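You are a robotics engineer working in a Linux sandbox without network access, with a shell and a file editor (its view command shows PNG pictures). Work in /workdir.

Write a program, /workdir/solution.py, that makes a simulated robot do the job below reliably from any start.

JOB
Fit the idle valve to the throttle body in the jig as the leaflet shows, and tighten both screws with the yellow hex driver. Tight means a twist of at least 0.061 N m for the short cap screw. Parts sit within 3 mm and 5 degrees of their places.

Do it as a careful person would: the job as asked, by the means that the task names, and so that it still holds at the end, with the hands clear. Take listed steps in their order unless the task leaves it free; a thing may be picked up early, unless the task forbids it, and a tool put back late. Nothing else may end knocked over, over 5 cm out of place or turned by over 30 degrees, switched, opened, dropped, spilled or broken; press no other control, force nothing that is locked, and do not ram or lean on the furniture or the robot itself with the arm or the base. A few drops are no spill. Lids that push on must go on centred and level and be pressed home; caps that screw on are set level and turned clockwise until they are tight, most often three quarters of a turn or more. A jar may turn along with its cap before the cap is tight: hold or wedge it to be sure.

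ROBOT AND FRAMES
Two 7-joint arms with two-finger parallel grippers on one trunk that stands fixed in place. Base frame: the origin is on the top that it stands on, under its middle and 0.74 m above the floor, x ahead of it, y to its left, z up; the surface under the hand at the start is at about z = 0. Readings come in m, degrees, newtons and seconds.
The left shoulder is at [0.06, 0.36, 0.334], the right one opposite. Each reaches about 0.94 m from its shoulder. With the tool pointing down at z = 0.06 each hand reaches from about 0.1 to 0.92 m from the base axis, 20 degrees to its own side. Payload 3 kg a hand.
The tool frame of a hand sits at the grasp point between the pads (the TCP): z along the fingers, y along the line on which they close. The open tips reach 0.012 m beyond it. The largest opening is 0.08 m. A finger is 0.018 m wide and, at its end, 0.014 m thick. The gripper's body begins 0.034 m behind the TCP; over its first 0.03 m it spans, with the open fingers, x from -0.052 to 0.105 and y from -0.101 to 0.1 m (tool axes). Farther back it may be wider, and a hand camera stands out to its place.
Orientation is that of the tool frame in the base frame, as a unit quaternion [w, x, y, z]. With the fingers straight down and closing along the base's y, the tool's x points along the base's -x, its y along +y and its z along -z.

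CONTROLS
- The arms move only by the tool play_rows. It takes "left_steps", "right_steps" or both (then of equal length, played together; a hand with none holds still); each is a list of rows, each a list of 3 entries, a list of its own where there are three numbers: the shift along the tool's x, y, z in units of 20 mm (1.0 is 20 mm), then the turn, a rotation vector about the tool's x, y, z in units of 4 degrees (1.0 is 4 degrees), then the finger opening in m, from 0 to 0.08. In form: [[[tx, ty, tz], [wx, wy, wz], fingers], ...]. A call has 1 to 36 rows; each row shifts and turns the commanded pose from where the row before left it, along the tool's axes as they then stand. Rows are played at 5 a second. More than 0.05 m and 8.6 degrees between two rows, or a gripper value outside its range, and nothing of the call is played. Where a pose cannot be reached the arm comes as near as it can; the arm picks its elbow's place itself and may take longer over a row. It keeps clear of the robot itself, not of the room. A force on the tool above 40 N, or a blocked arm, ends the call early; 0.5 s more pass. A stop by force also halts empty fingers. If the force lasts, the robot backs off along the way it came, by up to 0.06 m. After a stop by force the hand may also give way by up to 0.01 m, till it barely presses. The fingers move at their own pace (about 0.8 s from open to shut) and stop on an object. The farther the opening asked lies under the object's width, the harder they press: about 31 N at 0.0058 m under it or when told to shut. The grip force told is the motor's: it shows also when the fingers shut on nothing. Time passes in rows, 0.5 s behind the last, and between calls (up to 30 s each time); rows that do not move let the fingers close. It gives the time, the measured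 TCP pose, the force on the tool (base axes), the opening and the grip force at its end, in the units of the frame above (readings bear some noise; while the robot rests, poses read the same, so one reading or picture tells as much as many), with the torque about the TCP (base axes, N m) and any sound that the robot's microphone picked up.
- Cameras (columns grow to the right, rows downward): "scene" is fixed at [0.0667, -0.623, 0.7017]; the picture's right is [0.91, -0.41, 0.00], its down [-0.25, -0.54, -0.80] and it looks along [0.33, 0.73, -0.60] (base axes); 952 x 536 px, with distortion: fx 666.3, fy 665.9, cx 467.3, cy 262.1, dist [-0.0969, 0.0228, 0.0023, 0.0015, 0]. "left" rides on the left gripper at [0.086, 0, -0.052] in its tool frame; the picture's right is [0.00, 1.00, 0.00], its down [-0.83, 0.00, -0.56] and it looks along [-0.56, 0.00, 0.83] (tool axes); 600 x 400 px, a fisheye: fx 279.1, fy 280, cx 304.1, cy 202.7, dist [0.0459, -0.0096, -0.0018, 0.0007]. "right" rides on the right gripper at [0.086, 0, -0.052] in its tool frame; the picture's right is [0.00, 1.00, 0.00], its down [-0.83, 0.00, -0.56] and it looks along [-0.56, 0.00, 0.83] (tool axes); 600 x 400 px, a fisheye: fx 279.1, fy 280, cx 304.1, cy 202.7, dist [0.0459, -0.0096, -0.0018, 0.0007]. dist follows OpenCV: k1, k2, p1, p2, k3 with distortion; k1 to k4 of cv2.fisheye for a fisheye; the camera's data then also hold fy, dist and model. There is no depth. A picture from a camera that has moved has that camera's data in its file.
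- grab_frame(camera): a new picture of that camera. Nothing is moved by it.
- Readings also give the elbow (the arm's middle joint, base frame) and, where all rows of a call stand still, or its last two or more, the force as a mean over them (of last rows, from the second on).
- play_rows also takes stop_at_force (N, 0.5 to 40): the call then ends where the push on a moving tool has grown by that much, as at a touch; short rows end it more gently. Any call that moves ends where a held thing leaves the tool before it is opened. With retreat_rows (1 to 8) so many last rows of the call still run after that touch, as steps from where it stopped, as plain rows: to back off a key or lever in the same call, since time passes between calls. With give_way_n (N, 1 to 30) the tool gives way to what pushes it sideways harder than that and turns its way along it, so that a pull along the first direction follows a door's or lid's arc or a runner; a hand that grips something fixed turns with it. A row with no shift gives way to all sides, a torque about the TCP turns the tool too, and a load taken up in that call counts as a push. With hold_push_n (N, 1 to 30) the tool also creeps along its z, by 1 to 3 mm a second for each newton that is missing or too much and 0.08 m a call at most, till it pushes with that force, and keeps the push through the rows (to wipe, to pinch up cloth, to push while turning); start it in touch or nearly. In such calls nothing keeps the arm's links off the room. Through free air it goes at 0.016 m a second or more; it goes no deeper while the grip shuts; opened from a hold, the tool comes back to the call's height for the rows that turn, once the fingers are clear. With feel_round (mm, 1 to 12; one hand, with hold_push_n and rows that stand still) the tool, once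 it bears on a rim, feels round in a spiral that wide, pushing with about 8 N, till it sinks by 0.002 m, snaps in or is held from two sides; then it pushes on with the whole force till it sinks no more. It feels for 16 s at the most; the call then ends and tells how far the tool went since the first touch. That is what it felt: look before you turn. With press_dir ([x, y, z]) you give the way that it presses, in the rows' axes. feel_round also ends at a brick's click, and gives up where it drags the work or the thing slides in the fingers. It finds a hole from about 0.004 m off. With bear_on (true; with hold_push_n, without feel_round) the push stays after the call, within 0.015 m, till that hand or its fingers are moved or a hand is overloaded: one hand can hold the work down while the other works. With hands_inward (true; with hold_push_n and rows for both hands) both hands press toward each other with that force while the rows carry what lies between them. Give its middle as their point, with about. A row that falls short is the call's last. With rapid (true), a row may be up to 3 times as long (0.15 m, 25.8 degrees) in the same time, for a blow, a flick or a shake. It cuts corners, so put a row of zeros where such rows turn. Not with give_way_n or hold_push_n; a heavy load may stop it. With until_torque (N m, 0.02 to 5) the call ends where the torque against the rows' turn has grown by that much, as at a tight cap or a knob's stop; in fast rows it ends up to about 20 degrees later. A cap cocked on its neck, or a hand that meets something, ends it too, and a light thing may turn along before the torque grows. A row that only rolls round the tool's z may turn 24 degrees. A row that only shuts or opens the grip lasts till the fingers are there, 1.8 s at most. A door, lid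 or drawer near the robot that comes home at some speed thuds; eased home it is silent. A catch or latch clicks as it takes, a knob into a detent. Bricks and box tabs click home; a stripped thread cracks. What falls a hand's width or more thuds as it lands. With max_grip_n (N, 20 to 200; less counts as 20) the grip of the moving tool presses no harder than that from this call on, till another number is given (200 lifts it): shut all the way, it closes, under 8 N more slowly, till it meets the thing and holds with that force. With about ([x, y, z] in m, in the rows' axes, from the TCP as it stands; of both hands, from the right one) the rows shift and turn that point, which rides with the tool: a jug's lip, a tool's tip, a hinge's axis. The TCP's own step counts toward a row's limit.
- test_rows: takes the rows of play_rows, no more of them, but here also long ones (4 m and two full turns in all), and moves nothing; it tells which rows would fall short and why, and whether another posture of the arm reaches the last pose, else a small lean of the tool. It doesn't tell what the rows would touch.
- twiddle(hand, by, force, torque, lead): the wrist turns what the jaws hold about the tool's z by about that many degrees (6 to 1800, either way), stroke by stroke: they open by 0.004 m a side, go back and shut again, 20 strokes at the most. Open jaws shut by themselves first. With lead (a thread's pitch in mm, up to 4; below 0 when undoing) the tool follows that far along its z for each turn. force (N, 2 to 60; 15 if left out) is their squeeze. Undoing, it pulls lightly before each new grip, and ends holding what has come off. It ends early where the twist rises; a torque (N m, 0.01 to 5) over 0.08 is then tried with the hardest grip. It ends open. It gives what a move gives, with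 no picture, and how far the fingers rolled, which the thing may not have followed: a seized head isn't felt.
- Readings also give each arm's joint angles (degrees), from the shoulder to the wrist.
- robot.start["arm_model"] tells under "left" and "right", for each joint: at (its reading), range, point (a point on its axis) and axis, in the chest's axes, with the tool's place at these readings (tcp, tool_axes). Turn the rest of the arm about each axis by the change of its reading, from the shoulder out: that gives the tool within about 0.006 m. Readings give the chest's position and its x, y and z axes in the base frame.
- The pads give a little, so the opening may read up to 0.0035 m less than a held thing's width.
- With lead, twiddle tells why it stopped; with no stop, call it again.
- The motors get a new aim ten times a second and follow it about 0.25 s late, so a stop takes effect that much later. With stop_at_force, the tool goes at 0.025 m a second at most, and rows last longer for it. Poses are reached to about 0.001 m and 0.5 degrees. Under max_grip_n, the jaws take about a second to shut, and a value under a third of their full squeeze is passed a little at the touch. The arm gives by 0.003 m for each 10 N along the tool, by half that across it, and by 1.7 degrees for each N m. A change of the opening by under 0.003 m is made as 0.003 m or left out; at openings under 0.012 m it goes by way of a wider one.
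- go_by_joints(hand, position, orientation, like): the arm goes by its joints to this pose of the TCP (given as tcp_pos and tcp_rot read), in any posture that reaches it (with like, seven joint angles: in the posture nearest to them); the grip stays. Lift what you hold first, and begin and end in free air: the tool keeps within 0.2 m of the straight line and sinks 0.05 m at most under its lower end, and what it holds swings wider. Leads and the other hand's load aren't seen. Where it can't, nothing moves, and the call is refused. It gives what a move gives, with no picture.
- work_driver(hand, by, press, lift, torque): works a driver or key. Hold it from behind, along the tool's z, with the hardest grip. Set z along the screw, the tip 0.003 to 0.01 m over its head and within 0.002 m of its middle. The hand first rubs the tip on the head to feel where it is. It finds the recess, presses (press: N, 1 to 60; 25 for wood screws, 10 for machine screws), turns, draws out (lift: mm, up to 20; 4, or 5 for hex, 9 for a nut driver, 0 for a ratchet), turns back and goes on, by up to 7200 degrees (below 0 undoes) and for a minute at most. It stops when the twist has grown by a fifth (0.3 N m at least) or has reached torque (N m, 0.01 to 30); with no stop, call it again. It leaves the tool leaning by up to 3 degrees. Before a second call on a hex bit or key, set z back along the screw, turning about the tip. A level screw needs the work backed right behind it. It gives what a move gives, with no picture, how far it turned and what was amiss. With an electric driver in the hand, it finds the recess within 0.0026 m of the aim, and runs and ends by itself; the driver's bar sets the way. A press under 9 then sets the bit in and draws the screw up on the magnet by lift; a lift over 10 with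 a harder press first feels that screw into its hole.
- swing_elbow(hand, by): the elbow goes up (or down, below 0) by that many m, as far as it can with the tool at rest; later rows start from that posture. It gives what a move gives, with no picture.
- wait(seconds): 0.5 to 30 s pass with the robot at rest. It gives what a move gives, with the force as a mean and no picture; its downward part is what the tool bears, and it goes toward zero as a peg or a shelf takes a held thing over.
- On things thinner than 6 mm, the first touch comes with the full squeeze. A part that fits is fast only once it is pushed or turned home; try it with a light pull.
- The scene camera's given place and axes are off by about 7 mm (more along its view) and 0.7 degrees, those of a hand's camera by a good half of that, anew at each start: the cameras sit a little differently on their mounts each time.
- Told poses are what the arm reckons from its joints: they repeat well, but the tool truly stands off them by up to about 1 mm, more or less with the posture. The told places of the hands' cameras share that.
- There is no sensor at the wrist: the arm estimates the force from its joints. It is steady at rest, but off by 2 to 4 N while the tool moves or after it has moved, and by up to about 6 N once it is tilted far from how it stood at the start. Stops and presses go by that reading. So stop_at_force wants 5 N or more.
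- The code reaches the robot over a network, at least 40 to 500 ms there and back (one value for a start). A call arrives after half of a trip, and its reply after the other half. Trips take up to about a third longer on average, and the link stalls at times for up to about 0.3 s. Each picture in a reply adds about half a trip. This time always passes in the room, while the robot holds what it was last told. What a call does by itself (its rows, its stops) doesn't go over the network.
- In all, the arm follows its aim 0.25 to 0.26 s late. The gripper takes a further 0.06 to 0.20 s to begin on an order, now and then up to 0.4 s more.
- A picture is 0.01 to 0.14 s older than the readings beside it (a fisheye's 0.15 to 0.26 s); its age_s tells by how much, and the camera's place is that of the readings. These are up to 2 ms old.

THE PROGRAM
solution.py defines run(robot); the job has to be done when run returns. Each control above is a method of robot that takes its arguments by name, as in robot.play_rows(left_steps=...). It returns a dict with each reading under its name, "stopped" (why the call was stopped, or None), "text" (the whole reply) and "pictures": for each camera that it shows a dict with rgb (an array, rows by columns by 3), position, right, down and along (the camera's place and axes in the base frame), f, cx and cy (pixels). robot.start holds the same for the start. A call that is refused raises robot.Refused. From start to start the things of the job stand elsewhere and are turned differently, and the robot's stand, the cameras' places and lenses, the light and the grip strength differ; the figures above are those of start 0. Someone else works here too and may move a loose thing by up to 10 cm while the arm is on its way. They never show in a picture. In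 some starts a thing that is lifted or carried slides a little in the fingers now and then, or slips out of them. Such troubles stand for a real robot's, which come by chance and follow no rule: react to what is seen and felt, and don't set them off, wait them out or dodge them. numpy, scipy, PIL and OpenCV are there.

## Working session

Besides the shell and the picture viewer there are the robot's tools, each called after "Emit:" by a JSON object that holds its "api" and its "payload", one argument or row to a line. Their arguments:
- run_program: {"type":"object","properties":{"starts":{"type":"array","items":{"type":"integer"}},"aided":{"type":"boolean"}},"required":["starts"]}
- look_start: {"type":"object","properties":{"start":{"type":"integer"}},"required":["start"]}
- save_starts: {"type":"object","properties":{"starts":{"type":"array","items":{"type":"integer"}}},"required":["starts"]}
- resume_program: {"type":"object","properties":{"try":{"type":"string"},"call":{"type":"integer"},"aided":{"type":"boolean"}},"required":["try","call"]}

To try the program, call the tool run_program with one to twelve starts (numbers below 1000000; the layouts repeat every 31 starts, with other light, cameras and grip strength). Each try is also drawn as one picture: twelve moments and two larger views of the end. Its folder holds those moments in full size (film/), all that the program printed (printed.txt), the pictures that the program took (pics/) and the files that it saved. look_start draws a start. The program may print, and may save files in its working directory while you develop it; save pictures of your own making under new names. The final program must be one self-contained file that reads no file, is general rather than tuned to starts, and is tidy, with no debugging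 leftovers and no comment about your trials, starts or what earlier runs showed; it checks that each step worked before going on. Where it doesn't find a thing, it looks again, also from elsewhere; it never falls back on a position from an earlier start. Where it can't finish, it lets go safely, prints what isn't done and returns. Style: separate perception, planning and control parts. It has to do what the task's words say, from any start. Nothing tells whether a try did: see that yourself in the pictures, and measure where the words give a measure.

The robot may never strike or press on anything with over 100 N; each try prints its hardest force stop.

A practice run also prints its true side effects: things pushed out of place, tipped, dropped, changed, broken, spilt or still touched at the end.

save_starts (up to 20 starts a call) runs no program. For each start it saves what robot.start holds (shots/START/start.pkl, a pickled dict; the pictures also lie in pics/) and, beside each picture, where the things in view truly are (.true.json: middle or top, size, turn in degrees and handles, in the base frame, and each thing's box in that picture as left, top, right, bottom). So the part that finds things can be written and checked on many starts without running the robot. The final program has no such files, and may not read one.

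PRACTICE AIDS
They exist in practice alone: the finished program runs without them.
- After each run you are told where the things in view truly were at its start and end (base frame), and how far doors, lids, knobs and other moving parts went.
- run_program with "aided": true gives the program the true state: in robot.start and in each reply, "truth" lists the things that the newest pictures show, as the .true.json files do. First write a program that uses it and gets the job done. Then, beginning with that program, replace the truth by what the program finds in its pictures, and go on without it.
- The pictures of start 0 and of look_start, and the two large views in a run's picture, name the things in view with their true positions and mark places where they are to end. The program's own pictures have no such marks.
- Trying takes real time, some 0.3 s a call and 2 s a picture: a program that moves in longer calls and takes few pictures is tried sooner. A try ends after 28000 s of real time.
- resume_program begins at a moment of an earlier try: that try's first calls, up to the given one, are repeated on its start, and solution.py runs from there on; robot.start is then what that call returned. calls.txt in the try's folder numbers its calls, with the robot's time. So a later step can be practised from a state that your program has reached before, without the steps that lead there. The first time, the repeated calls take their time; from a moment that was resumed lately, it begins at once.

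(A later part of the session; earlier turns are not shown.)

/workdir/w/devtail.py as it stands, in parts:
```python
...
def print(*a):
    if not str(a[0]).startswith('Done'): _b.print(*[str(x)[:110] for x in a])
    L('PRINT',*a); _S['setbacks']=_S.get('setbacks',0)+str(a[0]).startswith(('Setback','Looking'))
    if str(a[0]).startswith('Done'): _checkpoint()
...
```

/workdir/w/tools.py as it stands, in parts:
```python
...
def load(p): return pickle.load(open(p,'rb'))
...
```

```bash
cd /workdir; grep -v "examine\|travel" runs/027_start47/log.txt | awk '/fitting the motor/{f=1} f' | cut -c1-200 | head -150
```

```text
[c144 t292 r268] PRINT Done: fitting the motor.
[c148 t299 r278] inspect plate [-70.45 199.46  13.96] ax[ 0.5 -1.  57.3] x90 10s
[c148 t299 r279] plan plate ('left', 'cost 2.9', 'open 49', 'grip', array([-4.42,  0.  , 10.96]), 'lean -12', 'tilt 13', 'pickcost 1.1') 1s
[c149 t306 r281]   grip 49.0 -> 49.3 0.0
[c156 t321 r288]   feel left -0.4  tcp [-70.55 201.34  60.25] ax[ -0.4  13.  -55.8] x90 err[-0.23  0.08 -0.35] F[-0.4  0.4  0.1] gap 49.3
[c157 t321 r289] last look [ 0.73  0.73 -0.  ] like 0.91
[c159 t324 r291]   feel left -0.4  tcp [-69.75 201.44  37.25] ax[ -0.3  13.  -55.8] x89 err[ 0.08 -0.39 -0.38] F[-1.5 -0.1 -0.3] gap 49.3
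[c160 t327 r292]   feel left 0.1  tcp [-70.25 202.14  25.75] ax[ -0.4  13.  -55.8] x90 err[-0.41  0.32  0.13] F[-1.   0.2 -0.3] gap 49.3
[c161 t329 r294]   grip 0.0 -> 35.6 21.4
[c162 t331 r296]   move held [-70.16 200.32  33.88] ax[ 0.4 -1.1 57.3] x-90 err[-0.19  0.31 -0.09] F[-1.9  1.1 -2. ] gap 35.6
[c163 t333 r298]   move held [-70.66 200.12 124.08] ax[ 0.4 -1.1 57.3] x-90 err[-0.73  0.14  0.11] F[-1.2  0.  -0.3] gap 35.6
[c163 t333 r298] seat [ -0.   -0.  105.4] ax[-0.   0.  57.3] x-90 cost 1.0 0s
[c167 t342 r311]   feel left -0.4  held [ -0.2   -0.17 158.61] ax[ 0.  -0.  57.3] x-90 err[-0.19 -0.21 -0.41] F[-1.5 -0.4 -0.2] gap 35.6
[c169 t342 r314] held plate like 0.57 views 2 at [ -0.19  -0.21 158.44] ax[-0.5  1.6 57.3] x-90 change [ 0.04  0.01 -0.17  0.48 -1.62 -0.03] 0.6s
[c170 t345 r316]   move held [ -0.3   -0.24 158.3 ] ax[ 0.   0.3 57.3] x-90 err[-0.29 -0.18 -0.14] F[-1.6 -0.4 -0.3] gap 35.6
[c171 t347 r318]   feel left -0.3  held [ -0.29   0.46 149.3 ] ax[ 0.   0.3 57.3] x-90 err[-0.32  0.54 -0.28] F[-1.7  0.1 -1.9] gap 35.6
[c173 t347 r322] held plate like 0.58 views 2 at [ -0.18   0.5  149.67] ax[-0.4 -0.1 57.3] x-90 change [-0.05  0.11  0.37  0.42  0.39 -0.14] 0.7s
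[c174 t349 r324]   move held [ -0.09   0.41 149.67] ax[-0.3 -0.1 57.3] x-90 err[-0.12  0.37  0.01] F[-2.2  0.4 -1.7] gap 35.6
[c176 t360 r337]   feel left 2.2  held [ -0.29  -0.42 105.58] ax[-0.3  0.1 57.3] x-90 err[-0.3  -0.42  2.15] F[-3.5  0.9  3.9] gap 35.6
[c177 t362 r340]   grip 44.6 -> 44.6 0.0
[c186 t379 r352] seated plate like 0.61 at [ -0.24  -1.15 104.48] ax[ 4.6 -0.3 57.1] x-89 0.4s
[c186 t379 r352] PRINT Done: fitting the plate.
[c190 t387 r360] inspect screw [-141.07  111.44    2.64] ax[ 52.4 -22.2   7. ] x67 7s
[c190 t387 r363] plan screw ('left', 'cost 6.0', 'open 20', 'grip', array([-20.7 ,   0.  ,   9.91]), 'lean -84', 'tilt 1', 'pickcost 1.5') 4s
[c191 t393 r367]   grip 20.2 -> 19.8 0.0
[c198 t411 r376]   feel left 0.1  tcp [-122.12  103.23   48.05] ax[  0.9  -0.1 -57.3] x-23 err[ 0.05 -0.21  0.15] F[-1.   1.6  0.8] gap 19.8
[c199 t411 r377] last look [ 0.74  0.37 -0.  ] like 0.51
[c201 t415 r379]   feel left 0.4  tcp [-121.32  103.93   25.35] ax[  0.9  -0.2 -57.3] x-23 err[0.32 0.28 0.44] F[-2.1  0.5 -0.9] gap 19.8
[c202 t417 r380]   feel left -0.3  tcp [-121.82  103.23   12.65] ax[  0.9  -0.2 -57.3] x-23 err[-0.18 -0.41 -0.25] F[-2.2  0.3  0.7] gap 19.8
[c203 t418 r381]   grip 0.0 -> 7.2 21.3
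[c204 t420 r383]   move held [-140.52  111.78   22.52] ax[ 52.4 -22.2   6.9] x160 err[ 0.06  0.07 -0.16] F[-1.2  1.3 -0.7] gap 7.2
[c205 t423 r385]   move held [-140.82  111.98  112.72] ax[ 52.4 -22.2   6.9] x160 err[-0.28  0.28  0.03] F[-1.2  0.9  0.5] gap 7.2
[c205 t423 r385] seat [ 0.  24.1 97.5] ax[-0.   0.  57.3] x60 cost 4.6 0s
[c210 t439 r400]   feel left -0.2  held [ -0.7   23.34 121.14] ax[-0.1  0.1 57.3] x60 err[-0.21  0.44 -0.25] F[-1.2  4.5  3.1] gap 7.2
[c212 t439 r403] held screw like 0.57 views 2 at [ -0.19  22.79 121.67] ax[ 0.4  1.3 57.3] x60 change [-0.22 -0.72  0.53 -0.16  1.26 -0.01] 0.5s
[c213 t441 r405]   move held [  0.13  23.21 121.79] ax[-0.1  0.2 57.3] x60 err[0.51 0.31 0.07] F[-1.5  4.5  2.5] gap 7.2
[c214 t443 r406]   feel left -0.4  held [ -0.19  22.84 111.49] ax[-0.1  0.1 57.3] x60 err[ 0.21 -0.15 -0.36] F[-0.4  4.5  2.7] gap 7.2
[c216 t443 r409] held screw like 0.18 views 2 at [ -3.79  14.12 115.35] ax[10.5 18.5 53.2] x60 change [-9.36 -1.23  3.85  0.04 21.8   0.04] 0.5s
[c217 t446 r411]   move held [ -0.02  22.75 116.26] ax[ 0.1  0.1 57.3] x60 err[0.4  0.01 0.85] F[-0.2  2.3  2.1] gap 7.2
[c218 t450 r416]   feel left 1.5  held [  0.28  23.05 103.36] ax[ 0.1  0.1 57.3] x60 err[0.74 0.33 1.47] F[-0.1  4.7  5.7] gap 7.2
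[c219 t451 r418]   move held [ -0.46  23.03 103.68] ax[ 0.1  0.2 57.3] x60 err[ 0.01  0.29 -0.2 ] F[-0.9  3.7  3.1] gap 7.2
[c221 t451 r421] held screw like 0.53 views 2 at [  4.89  35.03 105.98] ax[-15.1 -26.2  48.7] x60 change [ 13.06   1.34   2.35  -0.01 -32.08  -0.05] 0.5s
[c222 t455 r425]   move held [  1.47  24.54 106.87] ax[-0.1 -0.  57.3] x60 err[0.81 0.22 0.87] F[-0.8  5.   4.7] gap 7.2
[c223 t456 r427]   feel left 5.2 STOPPED held [  1.15  24.14 106.11] ax[-0.1  0.3 57.3] x60 err[ 0.51 -0.08  0.  ] F[-1.4  5.7  2.9] gap 7.2
[c224 t458 r428]   move held [  0.25  24.34 108.11] ax[-0.1  0.3 57.3] x60 err[-0.4   0.12 -0.  ] F[-1.3  5.9  2.7] gap 7.2
[c226 t458 r430] held screw like 0.13 views 2 at [ -3.72  20.47 112.56] ax[ 2.2  4.3 57.1] x60 change [-5.36  1.5   4.44 -0.01  4.67  0.  ] 0.5s
[c227 t460 r432]   move held [ -5.33  23.4  112.88] ax[ 0.3  0.  57.3] x60 err[0.34 0.24 0.29] F[-0.7  4.4  2.9] gap 7.2
[c228 t463 r434]   feel left 0.3  held [ -4.98  23.38 104.57] ax[ 0.2  0.1 57.3] x60 err[0.64 0.2  0.29] F[-1.   5.4  4.7] gap 7.2
[c229 t464 r435]   grip 16.2 -> 16.2 0.0
[c237 t480 r448] seated screw like 0.06 at [-2.6  25.5  96.16] ax[-1.2 -0.9 57.3] x60 0.4s
[c244 t492 r459] inspect screw [  28.97 -120.05    2.36] ax[ 40.9 -39.2   8.6] x46 11s
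[c244 t492 r462] plan screw ('right', 'cost 5.5', 'open 20', 'grip', array([-18.7 ,   0.  ,  15.76]), 'lean -70', 'tilt 11', 'pickcost 2.5') 3s
[c245 t498 r465]   grip 20.2 -> 20.2 0.0
[c248 t508 r470]   feel left -0.1  tcp [  44.25 -135.12   49.05] ax[ -8.2   7.7 -56.2] x-44 err[-0.23 -0.21 -0.11] F[ 0.3 -0.8  0.6] gap 20.2
[c249 t508 r471] last look [-0.91  0.12  0.  ] like 0.49
[c251 t512 r473]   feel left 0.1  tcp [  43.75 -134.62   26.25] ax[ -8.2   7.7 -56.2] x-44 err[-0.06  0.2   0.13] F[-0.9  0.7  1.4] gap 20.2
[c252 t514 r474]   feel left -0.2  tcp [  43.95 -134.52   13.95] ax[ -8.2   7.7 -56.2] x-44 err[ 0.19  0.26 -0.15] F[0.4 0.4 1.4] gap 20.2
[c253 t515 r474]   grip 0.0 -> 7.2 21.0
[c254 t517 r476]   move held [  28.46 -119.61   22.48] ax[ 40.9 -39.2   8.6] x136 err[0.15 0.39 0.07] F[ 0.3 -1.3 -1.2] gap 7.2
[c255 t519 r478]   move held [  28.66 -120.61  112.38] ax[ 40.9 -39.2   8.6] x136 err[ 0.35 -0.61  0.01] F[ 0.4  0.3 -0.8] gap 7.2
[c255 t519 r479] seat [ 0.  24.1 97.5] ax[-0.   0.  57.3] x90 cost 2.7 0s
[c260 t532 r492]   feel left -0.0  held [ -6.8   22.32 121.3 ] ax[-0.   0.1 57.3] x90 err[ 0.1   0.07 -0.11] F[-1.5  0.1  1.2] gap 7.2
[c261 t532 r493] held screw like 0.46 views 1 at [ -6.82  26.49 122.53] ax[  0.1 -11.9  56. ] x90 change [  4.17   0.02   1.23   0.11 -12.09   0.03] 0.3s
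[c262 t535 r495]   move held [ -8.72  21.7  122.58] ax[-0.2 -0.1 57.3] x90 err[-0.7   0.07  0.06] F[-0.6 -0.3  0.4] gap 7.2
[c263 t537 r497]   feel left 0.1  held [ -7.79  21.63 111.97] ax[-0.3 -0.2 57.3] x90 err[0.18 0.   0.17] F[-1.8  0.4  0.2] gap 7.2
[c264 t537 r498] held screw like 0.45 views 1 at [ -8.11  23.27 110.5 ] ax[-0.4 -4.3 57.1] x90 change [ 1.64  0.34 -1.47 -0.08 -4.13  0.  ] 0.3s
[c265 t538 r499]   move held [ -8.29  21.85 110.38] ax[-0.2 -0.  57.3] x90 err[-0.02  0.34 -0.11] F[-1.2  0.   0.6] gap 7.2
[c266 t540 r501]   feel left 8.7 STOPPED held [ -8.42  21.97 107.78] ax[-0.1 -0.1 57.3] x90 err[-0.12  0.44  0.  ] F[-2.   0.1  0.8] gap 7.2
[c267 t542 r502]   move held [ -8.52  22.07 109.88] ax[-0.1 -0.1 57.3] x90 err[-0.22  0.58  0.1 ] F[-1.9  0.5  0.3] gap 7.2
[c268 t542 r504] held screw like 0.23 views 1 at [ -8.07  22.63 108.68] ax[-0.2 -4.4 57.1] x90 change [ 0.56 -0.44 -1.2  -0.02 -4.35 -0.  ] 0.3s
[c269 t543 r505]   move held [ -7.14  21.95 108.25] ax[-0.  -0.1 57.3] x90 err[ 0.58  0.13 -0.4 ] F[-2.1  0.6 -1.1] gap 7.2
[c270 t545 r506]   feel left 8.3 STOPPED held [ -7.34  22.35 106.15] ax[-0.  -0.1 57.3] x90 err[0.38 0.53 0.  ] F[-2.3  0.4  1.7] gap 7.2
[c271 t546 r508]   move held [ -7.45  22.17 108.24] ax[ 0.  -0.1 57.3] x90 err[0.28 0.31 0.1 ] F[-1.2 -0.6 -0.2] gap 7.2
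[c272 t546 r509] held screw like 0.33 views 1 at [ -7.25  18.78 109.33] ax[ 0.1  7.8 56.8] x90 change [-3.38 -0.21  1.09  0.03  7.93 -0.  ] 0.2s
[c273 t548 r510]   move held [ -8.84  22.27 110.07] ax[-0.2  0.1 57.3] x90 err[-0.02  0.76  0.7 ] F[-1.9  0.5 -0.1] gap 7.2
[c274 t550 r513]   feel left 7.5 STOPPED held [ -8.94  22.57 106.27] ax[-0.2  0.1 57.3] x90 err[-0.12  1.06  0.  ] F[-1.3  0.8  0.8] gap 7.2
[c275 t552 r514]   move held [ -9.24  21.57 108.37] ax[-0.2  0.1 57.3] x90 err[-0.42  0.02  0.08] F[-1.4 -0.7  1.2] gap 7.2
[c276 t552 r515] held screw like 0.46 views 1 at [ -9.41  22.39 109.53] ax[-0.2  0.7 57.3] x90 change [0.82 0.16 1.17 0.01 0.56 0.  ] 0.3s
[c277 t553 r516]   move held [ -9.5   22.63 109.53] ax[ 0.1  0.1 57.3] x90 err[-0.42  0.65 -0.04] F[-2.6  0.8  1.1] gap 7.2
[c278 t555 r518]   feel left 7.6 STOPPED held [ -8.7   23.03 107.53] ax[ 0.1  0.1 57.3] x90 err[0.38 1.05 0.  ] F[-1.1  0.9  1. ] gap 7.2
[c279 t556 r520]   move held [ -9.1   22.53 109.63] ax[ 0.1  0.1 57.3] x90 err[-0.02  0.53  0.08] F[-2.3  0.6  0.4] gap 7.2
[c280 t556 r522] held screw like 0.00 views 1 at [ -9.    22.51 109.98] ax[ 0.1  0.6 57.3] x90 change [-0.02 -0.1   0.34  0.03  0.49  0.01] 0.2s
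[c281 t559 r523]   move held [ -8.82  22.29 166.55] ax[ 0.1  0.2 57.3] x90 err[ 0.33  0.29 -0.17] F[-1.2 -0.3 -0.5] gap 7.2
[c281 t559 r523] PRINT Setback with the screw: the screw was not seen in the hand
[c281 t559 r523] seat [-128.01  382.2     5.99] ax[ 41.3 -39.5  -3.4] x-44 cost 1.2 0s
[c284 t566 r530]   feel left 0.1  held [-127.94  382.31   21.88] ax[ 41.4 -39.4  -3.3] x-43 err[0.1  0.16 0.11] F[-1.2 -0.1  0.7] gap 7.2
[c285 t570 r533]   feel left -0.0  held [-128.54  382.01    6.78] ax[ 41.4 -39.4  -3.3] x-43 err[-0.46 -0.18 -0.01] F[-0.7  0.6  0. ] gap 7.2
[c286 t572 r534]   grip 16.2 -> 16.2 0.2
[c296 t589 r546] seated screw like 0.01 at [-0.71 22.   95.96] ax[-0.5  1.1 57.3] x90 0.4s
[c303 t602 r556] inspect screw [-129.16  381.53    2.6 ] ax[ 38.8 -41.4   7.9] x43 10s
[c303 t602 r558] plan screw ('right', 'cost 4.3', 'open 20', 'grip', array([-18.2 ,   0.  ,  15.76]), 'lean -70', 'tilt 12', 'pickcost 1.2') 2s
[c304 t606 r560]   grip 20.2 -> 20.2 0.1
[c311 t623 r568]   feel left 0.2  tcp [-115.11  366.43   49.45] ax[ -8.2   8.8 -56. ] x-47 err[-0.31  0.27  0.27] F[ 0.5 -0.6 -0.8] gap 20.2
[c312 t623 r569] last look [ 0.  -1.1 -0. ] like 0.55
[c314 t626 r571]   feel left 0.3  tcp [-114.41  364.93   26.55] ax[ -8.2   8.8 -56. ] x-47 err[ 0.32 -0.43  0.31] F[-0.9  2.   0.1] gap 20.2
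[c315 t629 r572]   feel left 0.0  tcp [-114.51  365.43   14.25] ax[ -8.2   8.8 -56. ] x-47 err[0.23 0.06 0.07] F[0.  0.8 0.6] gap 20.2
[c316 t630 r572]   grip 0.0 -> 7.2 20.6
[c317 t632 r574]   move held [-129.15  381.02   22.87] ax[ 38.8 -41.4   7.8] x133 err[0.04 0.24 0.22] F[-1.   0.5 -0.4] gap 7.2
[c318 t634 r576]   move held [-128.69  381.16  113.25] ax[ 38.7 -41.5   7.9] x134 err[0.47 0.31 0.64] F[-0.1 -0.2 -0.6] gap 7.2
[c318 t634 r576] seat [ 0.  24.1 97.5] ax[-0.   0.  57.3] x90 cost 2.5 0s
[c321 t642 r584]   feel left -0.1  held [ -8.35  21.15 121.17] ax[ 0.   0.1 57.3] x90 err[ 0.3   0.03 -0.15] F[-0.8 -0.7  0.9] gap 7.2
[c322 t642 r585] held screw like 0.55 views 1 at [ -8.58  24.49 120.47] ax[  0.3 -12.4  55.9] x90 change [  3.34   0.24  -0.7    0.34 -12.54   0.08] 0.2s
[c323 t644 r587]   move held [ -8.47  21.36 120.27] ax[-0.1  0.1 57.3] x90 err[ 0.39  0.27 -0.2 ] F[-1.5 -0.2  0.2] gap 7.2
[c324 t646 r588]   feel left 0.2  held [ -8.47  21.26 112.07] ax[-0.1  0.1 57.3] x90 err[0.44 0.16 0.17] F[-0.8  0.6  1. ] gap 7.2
[c325 t646 r590] held screw like 0.39 views 1 at [ -8.46  22.88 111.07] ax[-0.2 -1.  57.3] x90 change [ 1.62 -0.01 -1.   -0.1  -1.16 -0.01] 0.2s
[c326 t648 r591]   move held [ -8.28  21.03 111.35] ax[-0.2  0.1 57.3] x90 err[0.34 0.07 0.24] F[-1.8  0.9  0.3] gap 7.2
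[c327 t650 r593]   feel left 8.6 STOPPED held [ -8.56  21.47 107.13] ax[-0.2 -0.  57.3] x90 err[0.04 0.47 0.  ] F[-2.5  1.   0.7] gap 7.2
[c328 t651 r594]   move held [ -8.46  21.27 109.03] ax[-0.2 -0.  57.3] x90 err[ 0.15  0.29 -0.11] F[-1.8  0.  -0.1] gap 7.2
[c329 t651 r596] held screw like 0.36 views 1 at [ -8.38  22.44 109.58] ax[-0.2 -3.4 57.2] x90 change [ 1.17 -0.08  0.55  0.03 -3.38  0.01] 0.2s
[c330 t653 r597]   move held [ -8.11  21.72 109.16] ax[-0.1 -0.1 57.3] x90 err[ 0.05  0.63 -0.43] F[-1.1 -0.5 -0.1] gap 7.2
[c331 t655 r599]   feel left 8.5 STOPPED held [ -8.41  21.52 107.36] ax[-0.1 -0.1 57.3] x90 err[-0.25  0.43  0.  ] F[-2.9 -0.1 -0.6] gap 7.2
[c332 t656 r600]   move held [ -7.32  21.14 109.55] ax[-0.1 -0.2 57.3] x90 err[0.86 0.03 0.2 ] F[-1.8  1.3 -0.1] gap 7.2
[c333 t656 r601] held screw like 0.23 views 1 at [ -7.59  20.58 110.99] ax[ 0.   0.3 57.3] x90 change [-0.55  0.26  1.44  0.09  0.42  0.03] 0.2s
[c334 t658 r602]   move held [ -9.18  20.46 110.9 ] ax[-0.   0.3 57.3] x90 err[ 0.16 -0.16 -0.1 ] F[-2.3  1.   0.6] gap 7.2
[c335 t660 r604]   feel left 8.6 STOPPED held [ -9.18  20.26 108.9 ] ax[-0.   0.3 57.3] x90 err[ 0.16 -0.36  0.  ] F[-0.3  0.7  0.4] gap 7.2
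[c336 t661 r605]   move held [ -8.88  20.36 110.5 ] ax[-0.   0.3 57.3] x90 err[ 0.47 -0.24 -0.4 ] F[-1.2  1.  -0.7] gap 7.2
[c337 t661 r606] held screw like 0.36 views 1 at [ -8.93  22.08 108.66] ax[-0.1 -4.6 57.1] x90 change [ 1.73  0.05 -1.83 -0.03 -4.9   0.02] 0.2s
[c338 t662 r607]   move held [ -9.32  21.58 108.41] ax[-0.1 -0.3 57.3] x90 err[ 0.37  0.19 -0.24] F[-1.9  0.9 -0.4] gap 7.2
[c339 t664 r608]   feel left 7.8 STOPPED held [ -9.42  21.38 106.51] ax[-0.1 -0.3 57.3] x90 err[ 0.27 -0.01  0.  ] F[-0.1  1.2  0.2] gap 7.2
[c340 t665 r609]   move held [ -9.44  21.48 108.61] ax[ 0.  -0.3 57.3] x90 err[0.28 0.14 0.1 ] F[-1.4 -0.2  0. ] gap 7.2
[c341 t665 r611] held screw like 0.31 views 1 at [ -9.14  22.76 108.62] ax[-0.  -3.7 57.2] x90 change [ 1.28 -0.31  0.   -0.02 -3.38  0.03] 0.3s
[c342 t667 r612]   move held [ -8.2   21.37 108.47] ax[ 0.1 -0.1 57.3] x90 err[-0.02  0.55 -0.12] F[-0.5  1.   0.7] gap 7.2
[c343 t669 r613]   feel left 6.4 STOPPED held [ -8.2   21.07 106.07] ax[ 0.1 -0.1 57.3] x90 err[-0.02  0.25  0.  ] F[-1.2  2.2  0.9] gap 7.2
[c344 t670 r615]   move held [ -8.29  20.97 107.97] ax[ 0.1 -0.1 57.3] x90 err[-0.11  0.18 -0.11] F[-1.1  1.8  1.3] gap 7.2
[c345 t670 r616] held screw like 0.14 views 1 at [ -8.12  14.69 109.89] ax[ 0.  11.9 56. ] x90 change [-6.28 -0.17  1.93 -0.08 12.15 -0.06] 0.3s
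[c346 t672 r617]   move held [ -8.56  21.11 109.7 ] ax[-0.  -0.  57.3] x90 err[ 0.2  -0.57 -0.16] F[-2.4  0.3 -0.8] gap 7.2
[c347 t674 r619]   feel left 7.2 STOPPED held [ -8.35  21.81 106.7 ] ax[-0.1 -0.  57.3] x90 err[0.4  0.13 0.  ] F[-1.3  0.  -0.6] gap 7.2
[c348 t676 r620]   move held [ -8.56  21.91 108.5 ] ax[-0.  -0.  57.3] x90 err[ 0.21  0.19 -0.22] F[-1.3 -0.2 -0.9] gap 7.2
[c349 t676 r621] held screw like 0.29 views 1 at [ -8.63  23.9  107.87] ax[ 0.1 -3.6 57.2] x90 change [ 1.99  0.06 -0.63  0.13 -3.58  0.05] 0.2s
[c350 t678 r623]   move held [ -0.39  23.47 108.2 ] ax[ 0.2 -0.1 57.3] x90 err[-0.2  -0.09  0.32] F[-2.5 -0.6  0.6] gap 7.2
[c351 t680 r625]   feel left 8.4 STOPPED held [ -0.5   23.45 107.31] ax[ 0.2 -0.  57.3] x90 err[-0.3  -0.09  0.  ] F[-1.7  0.1  1.1] gap 7.2
[c352 t681 r626]   move held [ -0.3   23.35 109.21] ax[ 0.2 -0.  57.3] x90 err[-0.09 -0.17 -0.1 ] F[-1.5  0.7  0.1] gap 7.2
[c353 t681 r627] held screw like 0.27 views 1 at [ -0.54  27.77 110.46] ax[  0.3 -12.2  56. ] x90 change [  4.42   0.24   1.25   0.01 -12.26   0.1 ] 0.2s
[c354 t683 r629]   move held [ -7.35  21.41 110.17] ax[-0.1  0.3 57.3] x90 err[ 0.3  -0.25 -0.39] F[0.4 0.7 1. ] gap 7.2
[c355 t686 r631]   feel left 4.4 STOPPED held [ -7.35  22.19 106.62] ax[-0.1  0.1 57.3] x90 err[0.3  0.45 0.  ] F[-1.5  0.3 -0.9] gap 7.2
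[c356 t687 r632]   move held [ -7.75  21.29 108.62] ax[-0.1  0.1 57.3] x90 err[-0.08 -0.45 -0.02] F[-4.5  0.8 -0.4] gap 7.2
[c357 t687 r634] held screw like 0.19 views 1 at [ -7.66  16.77 112.28] ax[-0.1 17.  54.7] x90 change [-4.53 -0.09  3.65  0.01 17.12 -0.11] 0.2s
[c358 t689 r635]   move held [ -9.51  19.9  112.33] ax[-0.3 -0.  57.3] x90 err[ 0.45 -0.34  0.07] F[-1.4  0.3 -1.2] gap 7.2
[c359 t690 r637]   feel left 8.3 STOPPED held [ -9.71  19.99 111.04] ax[-0.3  0.  57.3] x90 err[ 0.25 -0.24  0.  ] F[-2.1  0.   0.2] gap 7.2
[c360 t692 r638]   move held [ -9.81  19.89 113.04] ax[-0.3  0.  57.3] x90 err[ 0.16 -0.34 -0.02] F[-0.3  0.2 -1. ] gap 7.2
[c361 t692 r639] held screw like 0.30 views 1 at [ -9.29  22.24 108.63] ax[-0.4 -4.8 57.1] x90 change [ 2.36 -0.49 -4.42 -0.06 -4.78  0.03] 0.2s
[c362 t694 r640]   move held [ -8.71  20.99 108.15] ax[-0.1 -0.1 57.3] x90 err[ 0.95 -0.36 -0.5 ] F[-1.4  1.  -0.4] gap 7.2
[c363 t695 r642]   feel left 8.0 STOPPED held [ -9.02  20.97 106.16] ax[-0.1 -0.  57.3] x90 err[ 0.65 -0.36  0.  ] F[-2.6  1.1  0.9] gap 7.2
[c364 t696 r644]   move held [ -8.92  20.77 108.26] ax[-0.1 -0.  57.3] x90 err[ 0.77 -0.53  0.1 ] F[-1.7 -0.6  0.1] gap 7.2
[c365 t696 r645] held screw like 0.40 views 1 at [ -9.12  17.6  108.08] ax[-0.   4.1 57.2] x90 change [-3.17  0.22 -0.18  0.06  4.07 -0.01] 0.2s
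[c366 t699 r647]   move held [  1.25  23.07 108.04] ax[ 0.2  0.1 57.3] x90 err[ 0.16 -0.54 -0.05] F[-1.6  0.9 -0.5] gap 7.2
[c367 t701 r649]   feel left 8.3 STOPPED held [  1.35  23.27 106.14] ax[ 0.2  0.1 57.3] x90 err[ 0.26 -0.34  0.  ] F[-4.   0.6  0.9] gap 7.2
[c368 t702 r651]   move held [  1.09  23.25 108.25] ax[ 0.2  0.2 57.3] x90 err[ 0.07 -0.36  0.08] F[-3.2 -0.5 -0.2] gap 7.2
[c369 t702 r652] held screw like 0.51 views 1 at [  1.08  25.63 107.89] ax[ 0.2 -3.5 57.2] x90 change [ 2.38  0.01 -0.35  0.01 -3.67  0.02] 0.2s
[c370 t704 r653]   move held [ -0.01  25.08 107.85] ax[-0.  -0.2 57.3] x90 err[ 0.17 -0.24 -0.  ] F[-1.1 -0.8 -0.6] gap 7.2
```

```bash
cd /workdir; cat > w/cat.py <<'PY'
import sys,cv2,glob,numpy as np
run=sys.argv[1]; ims=[]
for n in sys.argv[2:]:
    for f in sorted(glob.glob(f'/workdir/runs/{run}/d{n}*.jpg')):
        im=cv2.imread(f); ims+=[im[:,k:k+300] for k in range(0,im.shape[1],300)]
w=min(len(ims),5 if len(ims) in (5,9,10) or len(ims)>12 else 4)
while len(ims)%w: ims.append(0*ims[0])
cv2.imwrite('/workdir/w/a.jpg',np.vstack([np.hstack(ims[i:i+w]) for i in range(0,len(ims),w)]),[1,90])
PY
python3 w/cat.py 027_start47 0186 0212 0216 0221 0226 0261 0264; grep "travel" runs/027_start47/log.txt | awk '/c20[5-9]|c25[5-9]|c31[89]|c32[01]/' | cut -c1-170
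```

```text
[c207 t429 r392]    travel left [ 364. -144.  187.] cost 4.6 [ 26.  28.  15. 123.  92.  74.  29.] off 1 6.6s
[c209 t436 r398]    travel right [ 416. -232.  145.] cost 3.9 [  3.  22.  -4. 130.  42.  91.  88.] off 2 5.3s
[c259 t528 r487]    travel right [ 360. -143.  188.] cost 2.7 [ 51.  20.   4. 126. -34. 100. -19.] off 1 8.8s
[c320 t638 r579]    travel right [ 360. -142.  187.] cost 2.5 [ 51.  20.   4. 126. -34. 100. -19.] off 0 3.4s
```

View /workdir/w/a.jpg

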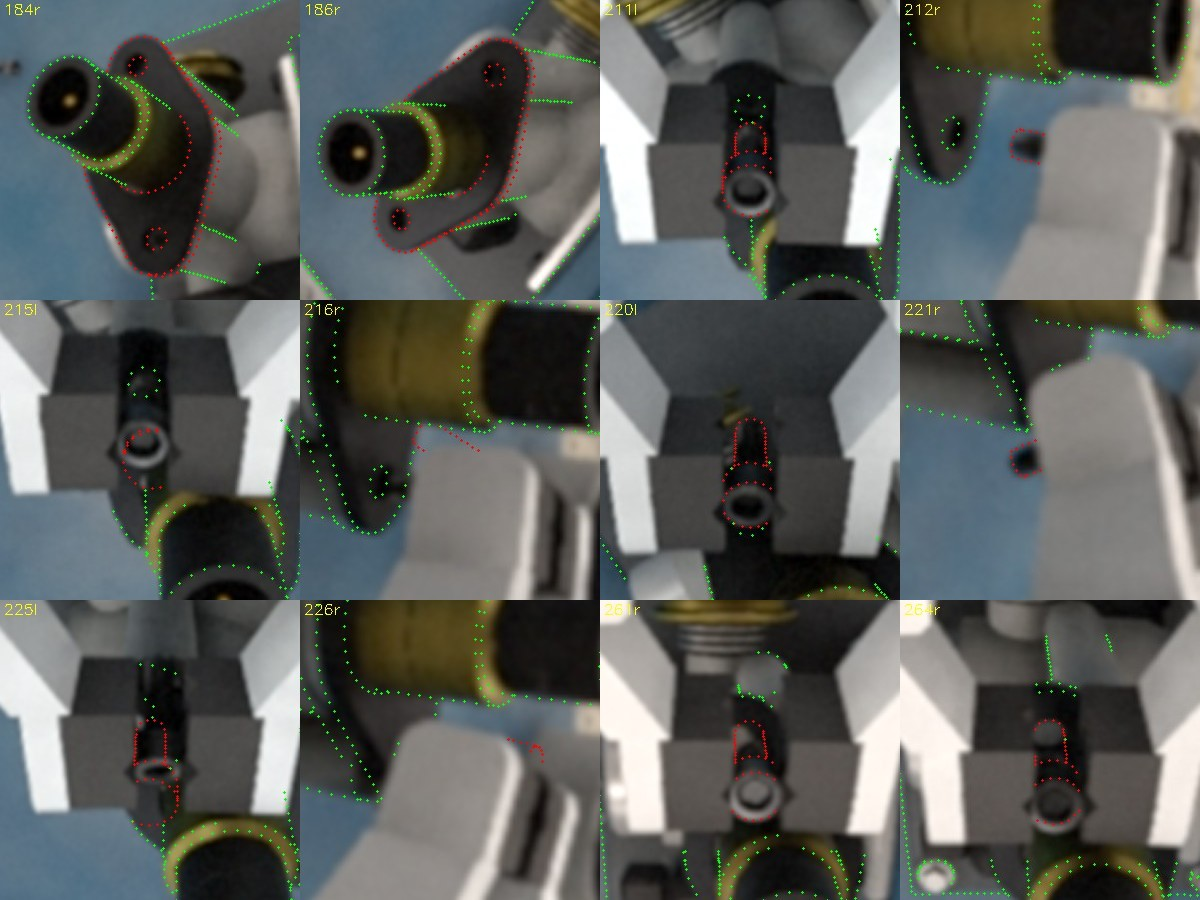

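```bash
cd /workdir; grep -v "examine" runs/027_start1/log.txt | awk '/fitting the plate/{f=1} f' | cut -c1-200 | head -60; grep "held \(slide\|motor\|plate\)\|seated\|last look\|inspect" runs/027_start1/log.txt | cut -c1-170; grep -v "examine" runs/027_start47/log.txt | awk '/c39[0-9] /{f=1} f' | grep -v "feel left\|move held\|held screw" | cut -c1-170 | head -50
```

```text
[c215 t458 r409] PRINT Done: fitting the plate.
[c217 t463 r412]    travel right [150. -74.  79.] cost 1.7 [  44.    4.   21.  159.   24.   42. -111.] off 1 2.4s
[c223 t476 r421]    travel right [193. -88.  64.] cost 2.7 [ 40.   6.  15. 161.  52.  37. -56.] off 0 7.1s
[c224 t476 r422] inspect screw [-178.84  -74.96    2.59] ax[ 52.5 -22.4   5.3] x67 13s
[c224 t476 r425] plan screw ('left', 'cost 6.8', 'open 20', 'grip', array([-15.2 ,   0.  ,  16.26]), 'lean -70', 'tilt 15', 'pickcost 2.1') 3s
[c225 t482 r427]   grip 20.2 -> 19.8 0.1
[c225 t482 r430] PRINT Setback with the screw: there is no free way for the right arm
[c228 t491 r435]    travel right [ 300. -520.  380.] cost 1.2 [-30. -51.  -3. 154.  -2.  76. -31.] off 0 4.5s
[c231 t499 r440]    travel right [193. -89.  64.] cost 1.8 [ 44.   6.  10. 161.  53.  38. -57.] off 0 4.8s
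[c237 t511 r448]    travel right [143. -43.  58.] cost 2.0 [ 41.  20.  30. 144.  -5.  56. -55.] off 1 6.0s
[c238 t511 r450] inspect screw [-179.03  -74.57    2.61] ax[ 52.8 -21.7   5.1] x68 15s
[c238 t511 r453] plan screw ('left', 'cost 6.9', 'open 20', 'grip', array([-14.7 ,   0.  ,  16.26]), 'lean -70', 'tilt 15', 'pickcost 2.1') 3s
[c239 t516 r455]   grip 20.2 -> 19.8 0.2
[c243 t524 r459]    travel right [ 300. -520.  380.] cost 1.2 [-30. -51.  -3. 154.  -2.  76. -31.] off 1 4.6s
[c246 t532 r463]    travel left [ 148. -106.  125.] cost 2.1 [  60.   13.   16.  136.   13.   42. -137.] off 3 4.1s
[c247 t537 r465]   feel left 0.5  tcp [-161.69  -81.06   50.05] ax[-13.7   5.8 -55.3] x-22 err[0.36 0.5  0.54] F[-0.1  1.5  2.5] gap 19.8
[c248 t537 r466] last look [-1.95  0.88 -0.  ] like 0.69
[c250 t541 r468]   feel left 0.1  tcp [-162.89  -80.66   26.65] ax[-13.7   5.8 -55.3] x-22 err[0.48 0.25 0.14] F[0.8 1.6 2.3] gap 19.8
[c251 t543 r469]   feel left 0.4  tcp [-162.49  -80.46   14.95] ax[-13.7   5.8 -55.3] x-22 err[0.87 0.46 0.44] F[1.  0.8 2.1] gap 19.8
[c252 t544 r470]   grip 0.0 -> 7.0 24.0
[c253 t547 r472]   move held [-180.09  -73.11   22.96] ax[ 52.8 -21.8   5. ] x160 err[0.32 0.74 0.35] F[1.2 1.4 0.5] gap 7.0
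[c254 t549 r474]   move held [-180.2   -73.51  113.16] ax[ 52.8 -21.8   5. ] x160 err[0.24 0.33 0.51] F[1.6 1.5 2. ] gap 7.0
[c254 t549 r475] seat [  0.  -24.1  97.5] ax[ 0.  -0.  57.3] x-105 cost 3.5 0s
[c255 t554 r480] PRINT Setback with the screw: go_by_joints was refused: it found no way there; nothing moved
[c255 t554 r480] PRINT Setback in putting it down: the hand does not get to the seat
[c255 t554 r480] PRINT Setback in putting it down: the hand does not get to the seat
[c255 t554 r480] PRINT Setback in putting it down: the hand does not get to the seat
[c258 t562 r487]    travel left [300. 520. 380.] cost 1.3 [-30. -51.  -3. 154.  -2.  76. -31.] off 0 6.3s
[c258 t562 r487] PRINT Giving up: what is held could not be put down. Not done: putting in the screws, tightening the screws, putting the driver back.
[c258 t562 r487] END NoneType: None

[c48 t118 r121] inspect slide [-151.34   46.      0.51] ax[ 0.2  0.6 57.3] x1 21s
[c58 t144 r138] last look [-0.76 -0.28 -0.  ] like 0.76
[c67 t164 r153] held slide like 0.46 views 1 at [ -2.81   4.76 111.96] ax[  6.9 -11.8  55.6] x-60 change [-5.63 -0.01 -1.37  0.03 13.89  0.1 ] 0.2s
[c70 t168 r157] held slide like 0.33 views 1 at [  0.49  -0.24 101.76] ax[-8.6 15.3 54.5] x-60 change [  0.11   0.01  -2.36  -0.26 -17.82   0.04] 0.3s
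[c74 t175 r163] held slide like 0.47 views 1 at [ -0.68   1.12 100.57] ax[ 1.1 -2.2 57.2] x-60 change [-1.26 -0.58 -0.55 -0.01  2.59  0.1 ] 0.2s
[c78 t181 r168] held slide like 0.40 views 1 at [ -0.35   1.92 100.03] ax[ 1.7 -2.9 57.2] x-60 change [-1.76 -0.25  0.23 -0.11  3.15  0.1 ] 0.3s
[c82 t187 r173] held slide like 0.33 views 1 at [-0.2   0.27 99.82] ax[ 0.1 -0.3 57.3] x-60 change [-0.13 -0.12 -0.01  0.02  0.07  0.05] 0.3s
[c86 t192 r178] held slide like 0.33 views 1 at [-0.2  -0.06 99.39] ax[ 0.  -0.4 57.3] x-60 change [ 0.39  0.23 -0.03  0.12 -0.02  0.06] 0.3s
[c90 t198 r184] held slide like 0.31 views 1 at [ 0.04 -0.19 99.28] ax[-0.1 -0.3 57.3] x-60 change [ 0.14 -0.03 -0.    0.02 -0.11  0.06] 0.2s
[c94 t203 r189] held slide like 0.34 views 1 at [-0.42  0.68 99.59] ax[-0.1 -0.2 57.3] x-60 change [-0.34 -0.44  0.3  -0.06 -0.08  0.04] 0.3s
[c98 t209 r194] held slide like 0.33 views 1 at [-0.1  -0.02 99.77] ax[-0.  -0.3 57.3] x-60 change [-0.02  0.37  0.08  0.05  0.17  0.05] 0.3s
[c102 t214 r199] held slide like 0.30 views 1 at [  5.02  -3.84 102.39] ax[ 3.1 -6.  56.9] x-60 change [ 5.9   1.01  2.55  0.17  6.46 -0.01] 0.3s
[c106 t221 r205] held slide like 0.49 views 1 at [ -0.5   -1.62 100.87] ax[-0.2  0.3 57.3] x-60 change [ 1.04 -0.23 -0.44 -0.08 -0.26  0.04] 0.3s
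[c110 t227 r211] held slide like 0.65 views 1 at [ 0.06 -0.08 99.05] ax[-1.3  2.2 57.2] x-60 change [ 1.12  0.22 -0.13  0.02 -2.13 -0.01] 0.3s
[c114 t232 r216] held slide like 0.56 views 1 at [ 1.59 -0.13 98.85] ax[ 0.1 -0.4 57.3] x-60 change [-0.15 -0.1  -0.51  0.03  0.36  0.02] 0.3s
[c131 t264 r239] inspect motor [-128.65  113.7     0.97] ax[ 0.1 -0.2 57.3] x1 11s
[c141 t298 r266] last look [ 0.1   0.17 -0.  ] like 0.78
[c153 t322 r289] held motor like 0.59 views 2 at [  0.35  -0.37 112.78] ax[-0.   1.9 57.3] x45 change [ 0.4  -0.53 -0.7  -1.32  1.14  0.03] 0.7s
[c157 t328 r296] held motor like 0.57 views 2 at [  0.11   0.31 103.97] ax[-0.1  0.  57.3] x45 change [-0.   -0.12  0.11 -0.07 -0.19 -0.04] 0.7s
[c168 t353 r316] seated motor like 0.64 at [-0.57 -0.04 87.39] ax[-0.   0.  57.3] x44 0.3s
[c177 t372 r334] inspect plate [-70.33 200.05  14.28] ax[ 0.6  0.1 57.3] x90 18s
[c186 t397 r348] last look [ 0.04  0.11 -0.  ] like 0.86
[c199 t421 r375] held plate like 0.51 views 2 at [  0.1   -0.11 158.68] ax[-0.3 -0.6 57.3] x90 change [-0.07 -0.24 -0.14 -0.35 -0.56 -0.02] 0.7s
[c203 t426 r383] held plate like 0.46 views 2 at [  0.05  -0.56 149.05] ax[-0.7  5.6 57. ] x90 change [-0.24 -0.15 -0.92 -0.45  5.75  0.16] 0.7s
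[c215 t458 r409] seated plate like 0.62 at [ -0.12  -0.17 105.03] ax[-1.2 -0.6 57.3] x90 0.4s
[c224 t476 r422] inspect screw [-178.84  -74.96    2.59] ax[ 52.5 -22.4   5.3] x67 13s
[c238 t511 r450] inspect screw [-179.03  -74.57    2.61] ax[ 52.8 -21.7   5.1] x68 15s
[c248 t537 r466] last look [-1.95  0.88 -0.  ] like 0.69
[c391 t746 r685]    travel right [320. -96. 164.] cost 1.0 [ 52.   9.   6. 136. -27.  77. -95.] off 1 1.4s
[c392 t746 r686] seated screw like 0.02 at [-0.81 21.93 99.56] ax[-0.6 -0.1 57.3] x90 0.4s
[c394 t751 r689]    travel right [ 300. -520.  380.] cost 1.2 [-30. -51.  -3. 154.  -2.  76. -31.] off 0 2.4s
[c396 t755 r691]    travel left [275. 168.  73.] cost 1.0 [ 20.   6.  16. 158.  18.  43. -71.] off 8 1.7s
[c398 t758 r693]    travel left [217. 152.  68.] cost 1.4 [ 33.   6.  25. 160. -22.  46. -84.] off 0 1.1s
[c399 t758 r695] inspect screw [-126.98  378.03    2.66] ax[ 55.2 -13.9   6.3] x76 8s
[c399 t758 r697] plan screw ('right', 'cost 4.5', 'open 20', 'grip', array([-20.7 ,   0.  ,   9.91]), 'lean -84', 'tilt 0', 'pickcost 1.1') 2s
[c400 t762 r698]   grip 20.2 -> 20.2 0.0
[c404 t769 r702]    travel left [300. 520. 380.] cost 1.3 [-30. -51.  -3. 154.  -2.  76. -31.] off 0 3.7s
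[c407 t775 r705]    travel right [254. 198. 123.] cost 1.1 [ 46.  27.  26. 118. -20.  39. -82.] off 1 3.0s
[c409 t780 r708] last look [-0.9  -1.08 -0.  ] like 0.61
[c413 t786 r712]   grip 0.0 -> 7.6 20.5
[c415 t791 r715] seat [ 0.  24.1 97.5] ax[-0.   0.  57.3] x90 cost 3.1 0s
[c417 t795 r719]    travel right [ 360. -143.  187.] cost 3.1 [ 53.  28.   3. 120. -36. 111. -17.] off 1 3.6s
[c421 t805 r727]    travel left [ 441. -165.  220.] cost 5.8 [  29.   49.   28.   67.    7.   97. -164.] off 1 7.7s
[c436 t826 r749]   grip 16.6 -> 16.6 0.1
[c442 t838 r755]    travel left [300. 520. 380.] cost 1.3 [-30. -51.  -3. 154.  -2.  76. -31.] off 0 3.7s
[c445 t843 r757]    travel right [ 377. -120.  186.] cost 0.7 [ 29.   5.   3. 134.  10.  72. -94.] off 3 2.4s
[c447 t846 r760]    travel right [320. -97. 164.] cost 1.0 [ 43.   9.  14. 136. -28.  78. -94.] off 1 1.2s
[c448 t846 r762] seated screw like 0.05 at [ 1.46 21.54 95.83] ax[-0.1 -0.  57.3] x90 0.4s
[c449 t852 r765]    travel right [ 284. -140.   86.] cost 3.6 [ 48.   4.  11. 161. -68.  46.  39.] off 3 2.5s
[c454 t860 r771]    travel right [ 378. -258.   84.] cost 4.2 [  1.  10.  -0. 153.  55.  54. -61.] off 2 3.9s
[c455 t860 r774] inspect screw None 12s
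[c459 t870 r780]    travel right [120. -50.  41.] cost 5.2 [ 39.  26.  16. 146.  47.  60.  13.] off 0 4.9s
[c461 t872 r782]    travel right [120. -50.  41.] cost 11.7 [ 39.  26.  16. 146.  47.  59.  13.] off 0 0.7s
[c462 t872 r783] inspect screw None 9s
[c462 t872 r783] PRINT Looking for the screw again.
[c465 t878 r786]    travel right [ 300. -520.  380.] cost 1.2 [-30. -51.  -3. 154.  -2.  76. -31.] off 0 3.0s
[c466 t880 r787]    travel left [307. 281. 332.] cost 1.1 [  4. -41.   9. 153.   9.  88.   8.] off 1 1.0s
[c468 t882 r789]    travel left [250.  94. 327.] cost 0.9 [ 39. -29.  22. 145.  -6.  81. -30.] off 0 1.1s
[c470 t885 r792]    travel left [307.  31. 332.] cost 1.0 [ 26. -16.  19. 134.  20.  78.  37.] off 1 1.2s
[c473 t889 r794]    travel left [300. 520. 380.] cost 1.3 [-30. -51.  -3. 154.  -2.  76. -31.] off 0 1.8s
[c474 t892 r795]    travel right [ 307. -389.  332.] cost 1.0 [-13. -42.   6. 154.   1.  88.  -9.] off 1 1.0s
[c476 t894 r798]    travel right [ 250. -212.  327.] cost 1.6 [ 39. -50.  12. 160. -11.  84. -41.] off 0 1.2s
[c478 t897 r800]    travel right [ 307. -149.  332.] cost 1.1 [ 19. -30.  13. 146.  16.  82.  25.] off 1 1.2s
[c480 t902 r803]    travel right [ 449. -126.  140.] cost 0.8 [ 24.  12.  11. 133. -18.  55. -76.] off 2 1.7s
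[c482 t904 r805]    travel right [317. -34. 124.] cost 0.8 [ 41.  12.  21. 140. -42.  58. -61.] off 0 1.1s
[c484 t908 r808]    travel right [ 297. -126.  140.] cost 1.4 [ 33.  -5.  16. 155. -12.  49.  -0.] off 0 1.8s
[c487 t913 r812]    travel right [ 417. -263.  137.] cost 0.4 [  7.   3.   4. 146.  13.  55. -32.] off 1 2.0s
[c488 t913 r821] stock [('screw', [340.0, -201.0, 16.0]), ('screw', [505.0, 19.0, 3.0]), ('screw', [504.0, 55.0, 4.0])] 8s
[c492 t930 r829]    travel right [ 292. -144.   86.] cost 3.5 [ 34.   4.  23. 161. -70.  46.  39.] off 2 7.2s
[c498 t944 r837]    travel right [ 360. -255.  101.] cost 5.5 [  9.  -3.   1. 165.  73.  37. -75.] off 4 6.4s
[c499 t944 r840] inspect screw None 19s
[c503 t954 r845]    travel right [464.  28.  72.] cost 1.6 [  42.   30.    7.  118.  -41.   46. -137.] off 1 4.5s
[c506 t961 r849]    travel right [496.  68.  66.] cost 2.2 [ 49.  37.   1. 108. -44.  48.  30.] off 0 3.0s
[c507 t961 r851] inspect screw None 11s
[c508 t964 r853]    travel right [512.  84.  79.] cost 1.3 [ 45.  36.   3. 107. -30.  41.  44.] off 0 1.3s
[c511 t969 r856]    travel right [467.  64.  75.] cost 1.6 [ 36.  30.   3. 126. -63.   4. -16.] off 1 2.1s
[c512 t969 r858] inspect screw [148.36 242.88   2.45] ax[-23.7  51.6   7.9] x-155 7s
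[c512 t969 r858] plan screw None 0s
```

```bash
cd /workdir; ls runs/027_start1/pics | head -8; ls runs/027_start1/pics | wc -l; sed -n '/c6[0-9] /p' runs/027_start1/log.txt | cut -c1-170; python3 - <<'PY'
import pickle
d=pickle.load(open('/workdir/runs/027_start1/dev.pkl','rb'))
print([ (v['n'],v['side']) for v in d['views'][:8]], d['views'][0].keys()); print([(c['n'],c['done']) for c in d['checkpoints']])
d=pickle.load(open('/workdir/runs/027_start47/dev.pkl','rb'));print([(c['n'],c['done']) for c in d['checkpoints']])
PY
grep -c "" runs/027_start1/calls.txt; sed -n '213,217p;254,259p' runs/027_start1/calls.txt; sed -n '184,188p' runs/027_start47/calls.txt
```

```text
000_left.json
000_left.png
000_right.json
000_right.png
000_scene.json
000_scene.png
007_left.json
007_left.png
116
[c60 t149 r140]   feel left -0.2  tcp [-153.18   48.13   38.15] ax[-19.7  18.1 -50.7] x136 err[-0.22  0.9  -0.11] F[1.2 0.6 1.4] gap 28.3
[c61 t151 r141]   feel left 0.3  tcp [-153.08   48.03   26.65] ax[-19.7  18.1 -50.7] x136 err[-0.06  0.77  0.33] F[0.4 1.2 1.8] gap 28.3
[c62 t152 r141]   grip 0.0 -> 14.8 23.7
[c63 t155 r144]   move held [-151.91   45.83   20.35] ax[ 0.3  0.5 57.3] x-44 err[ 0.04 -0.03 -0.16] F[-0.8 -0.3  1.7] gap 14.8
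[c64 t157 r146]   move held [-152.41   45.93  109.95] ax[ 0.3  0.5 57.3] x-44 err[-0.46  0.05 -0.61] F[0.6 0.3 1.6] gap 14.8
[c64 t157 r146] seat [-0. -0. 70.] ax[ 0.  -0.  57.3] x-60 cost 0.8 0s
[c65 t160 r147]    travel left [309. -23. 187.] cost 0.8 [ 26.  15.  32. 123.  -8.  74.   4.] off 0 1.7s
[c66 t164 r151]   feel left -0.1  held [  0.02  -0.1  113.35] ax[-0.   0.1 57.3] x-60 err[ 0.03 -0.08 -0.11] F[1.7 1.  1.1] gap 14.8
[c67 t164 r153] held slide like 0.46 views 1 at [ -2.81   4.76 111.96] ax[  6.9 -11.8  55.6] x-60 change [-5.63 -0.01 -1.37  0.03 13.89  0.1 ] 0.2s
[c68 t166 r154]   move held [  0.53  -0.05 112.42] ax[-0.   0.  57.3] x-60 err[ 0.53 -0.03  0.5 ] F[0.9 1.2 1.5] gap 14.8
[c69 t168 r156]   feel left 0.2  held [  0.43  -0.15 104.12] ax[-0.   0.  57.3] x-60 err[ 0.44 -0.16  0.13] F[1.7 1.6 1.7] gap 14.8
[(6, 'left'), (8, 'left'), (10, 'left'), (14, 'right'), (16, 'right'), (18, 'right'), (24, 'left'), (26, 'left')] dict_keys(['position', 'right', 'down', 'along', 'f', 'cx', 'cy', 'fy', 'dist', 'model', 'age_s', 'n', 'side', 'tool', 'gap', 'mount', 'other', 'ogap'])
[(43, 1), (123, 2), (168, 3), (215, 4)]
[(42, 1), (102, 2), (144, 3), (186, 4)]
258
213 454.9 s grab_frame
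214 457.8 s go_by_joints
215 458.2 s grab_frame
216 461.4 s go_by_joints
217 463.1 s go_by_joints
254 549.2 s play_rows
255 554.2 s go_by_joints
256 557.4 s go_by_joints
257 560.2 s go_by_joints
258 562.2 s go_by_joints
184 376.9 s grab_frame
185 379.2 s go_by_joints
186 379.5 s grab_frame
187 382.9 s go_by_joints
188 383.1 s grab_frame
```

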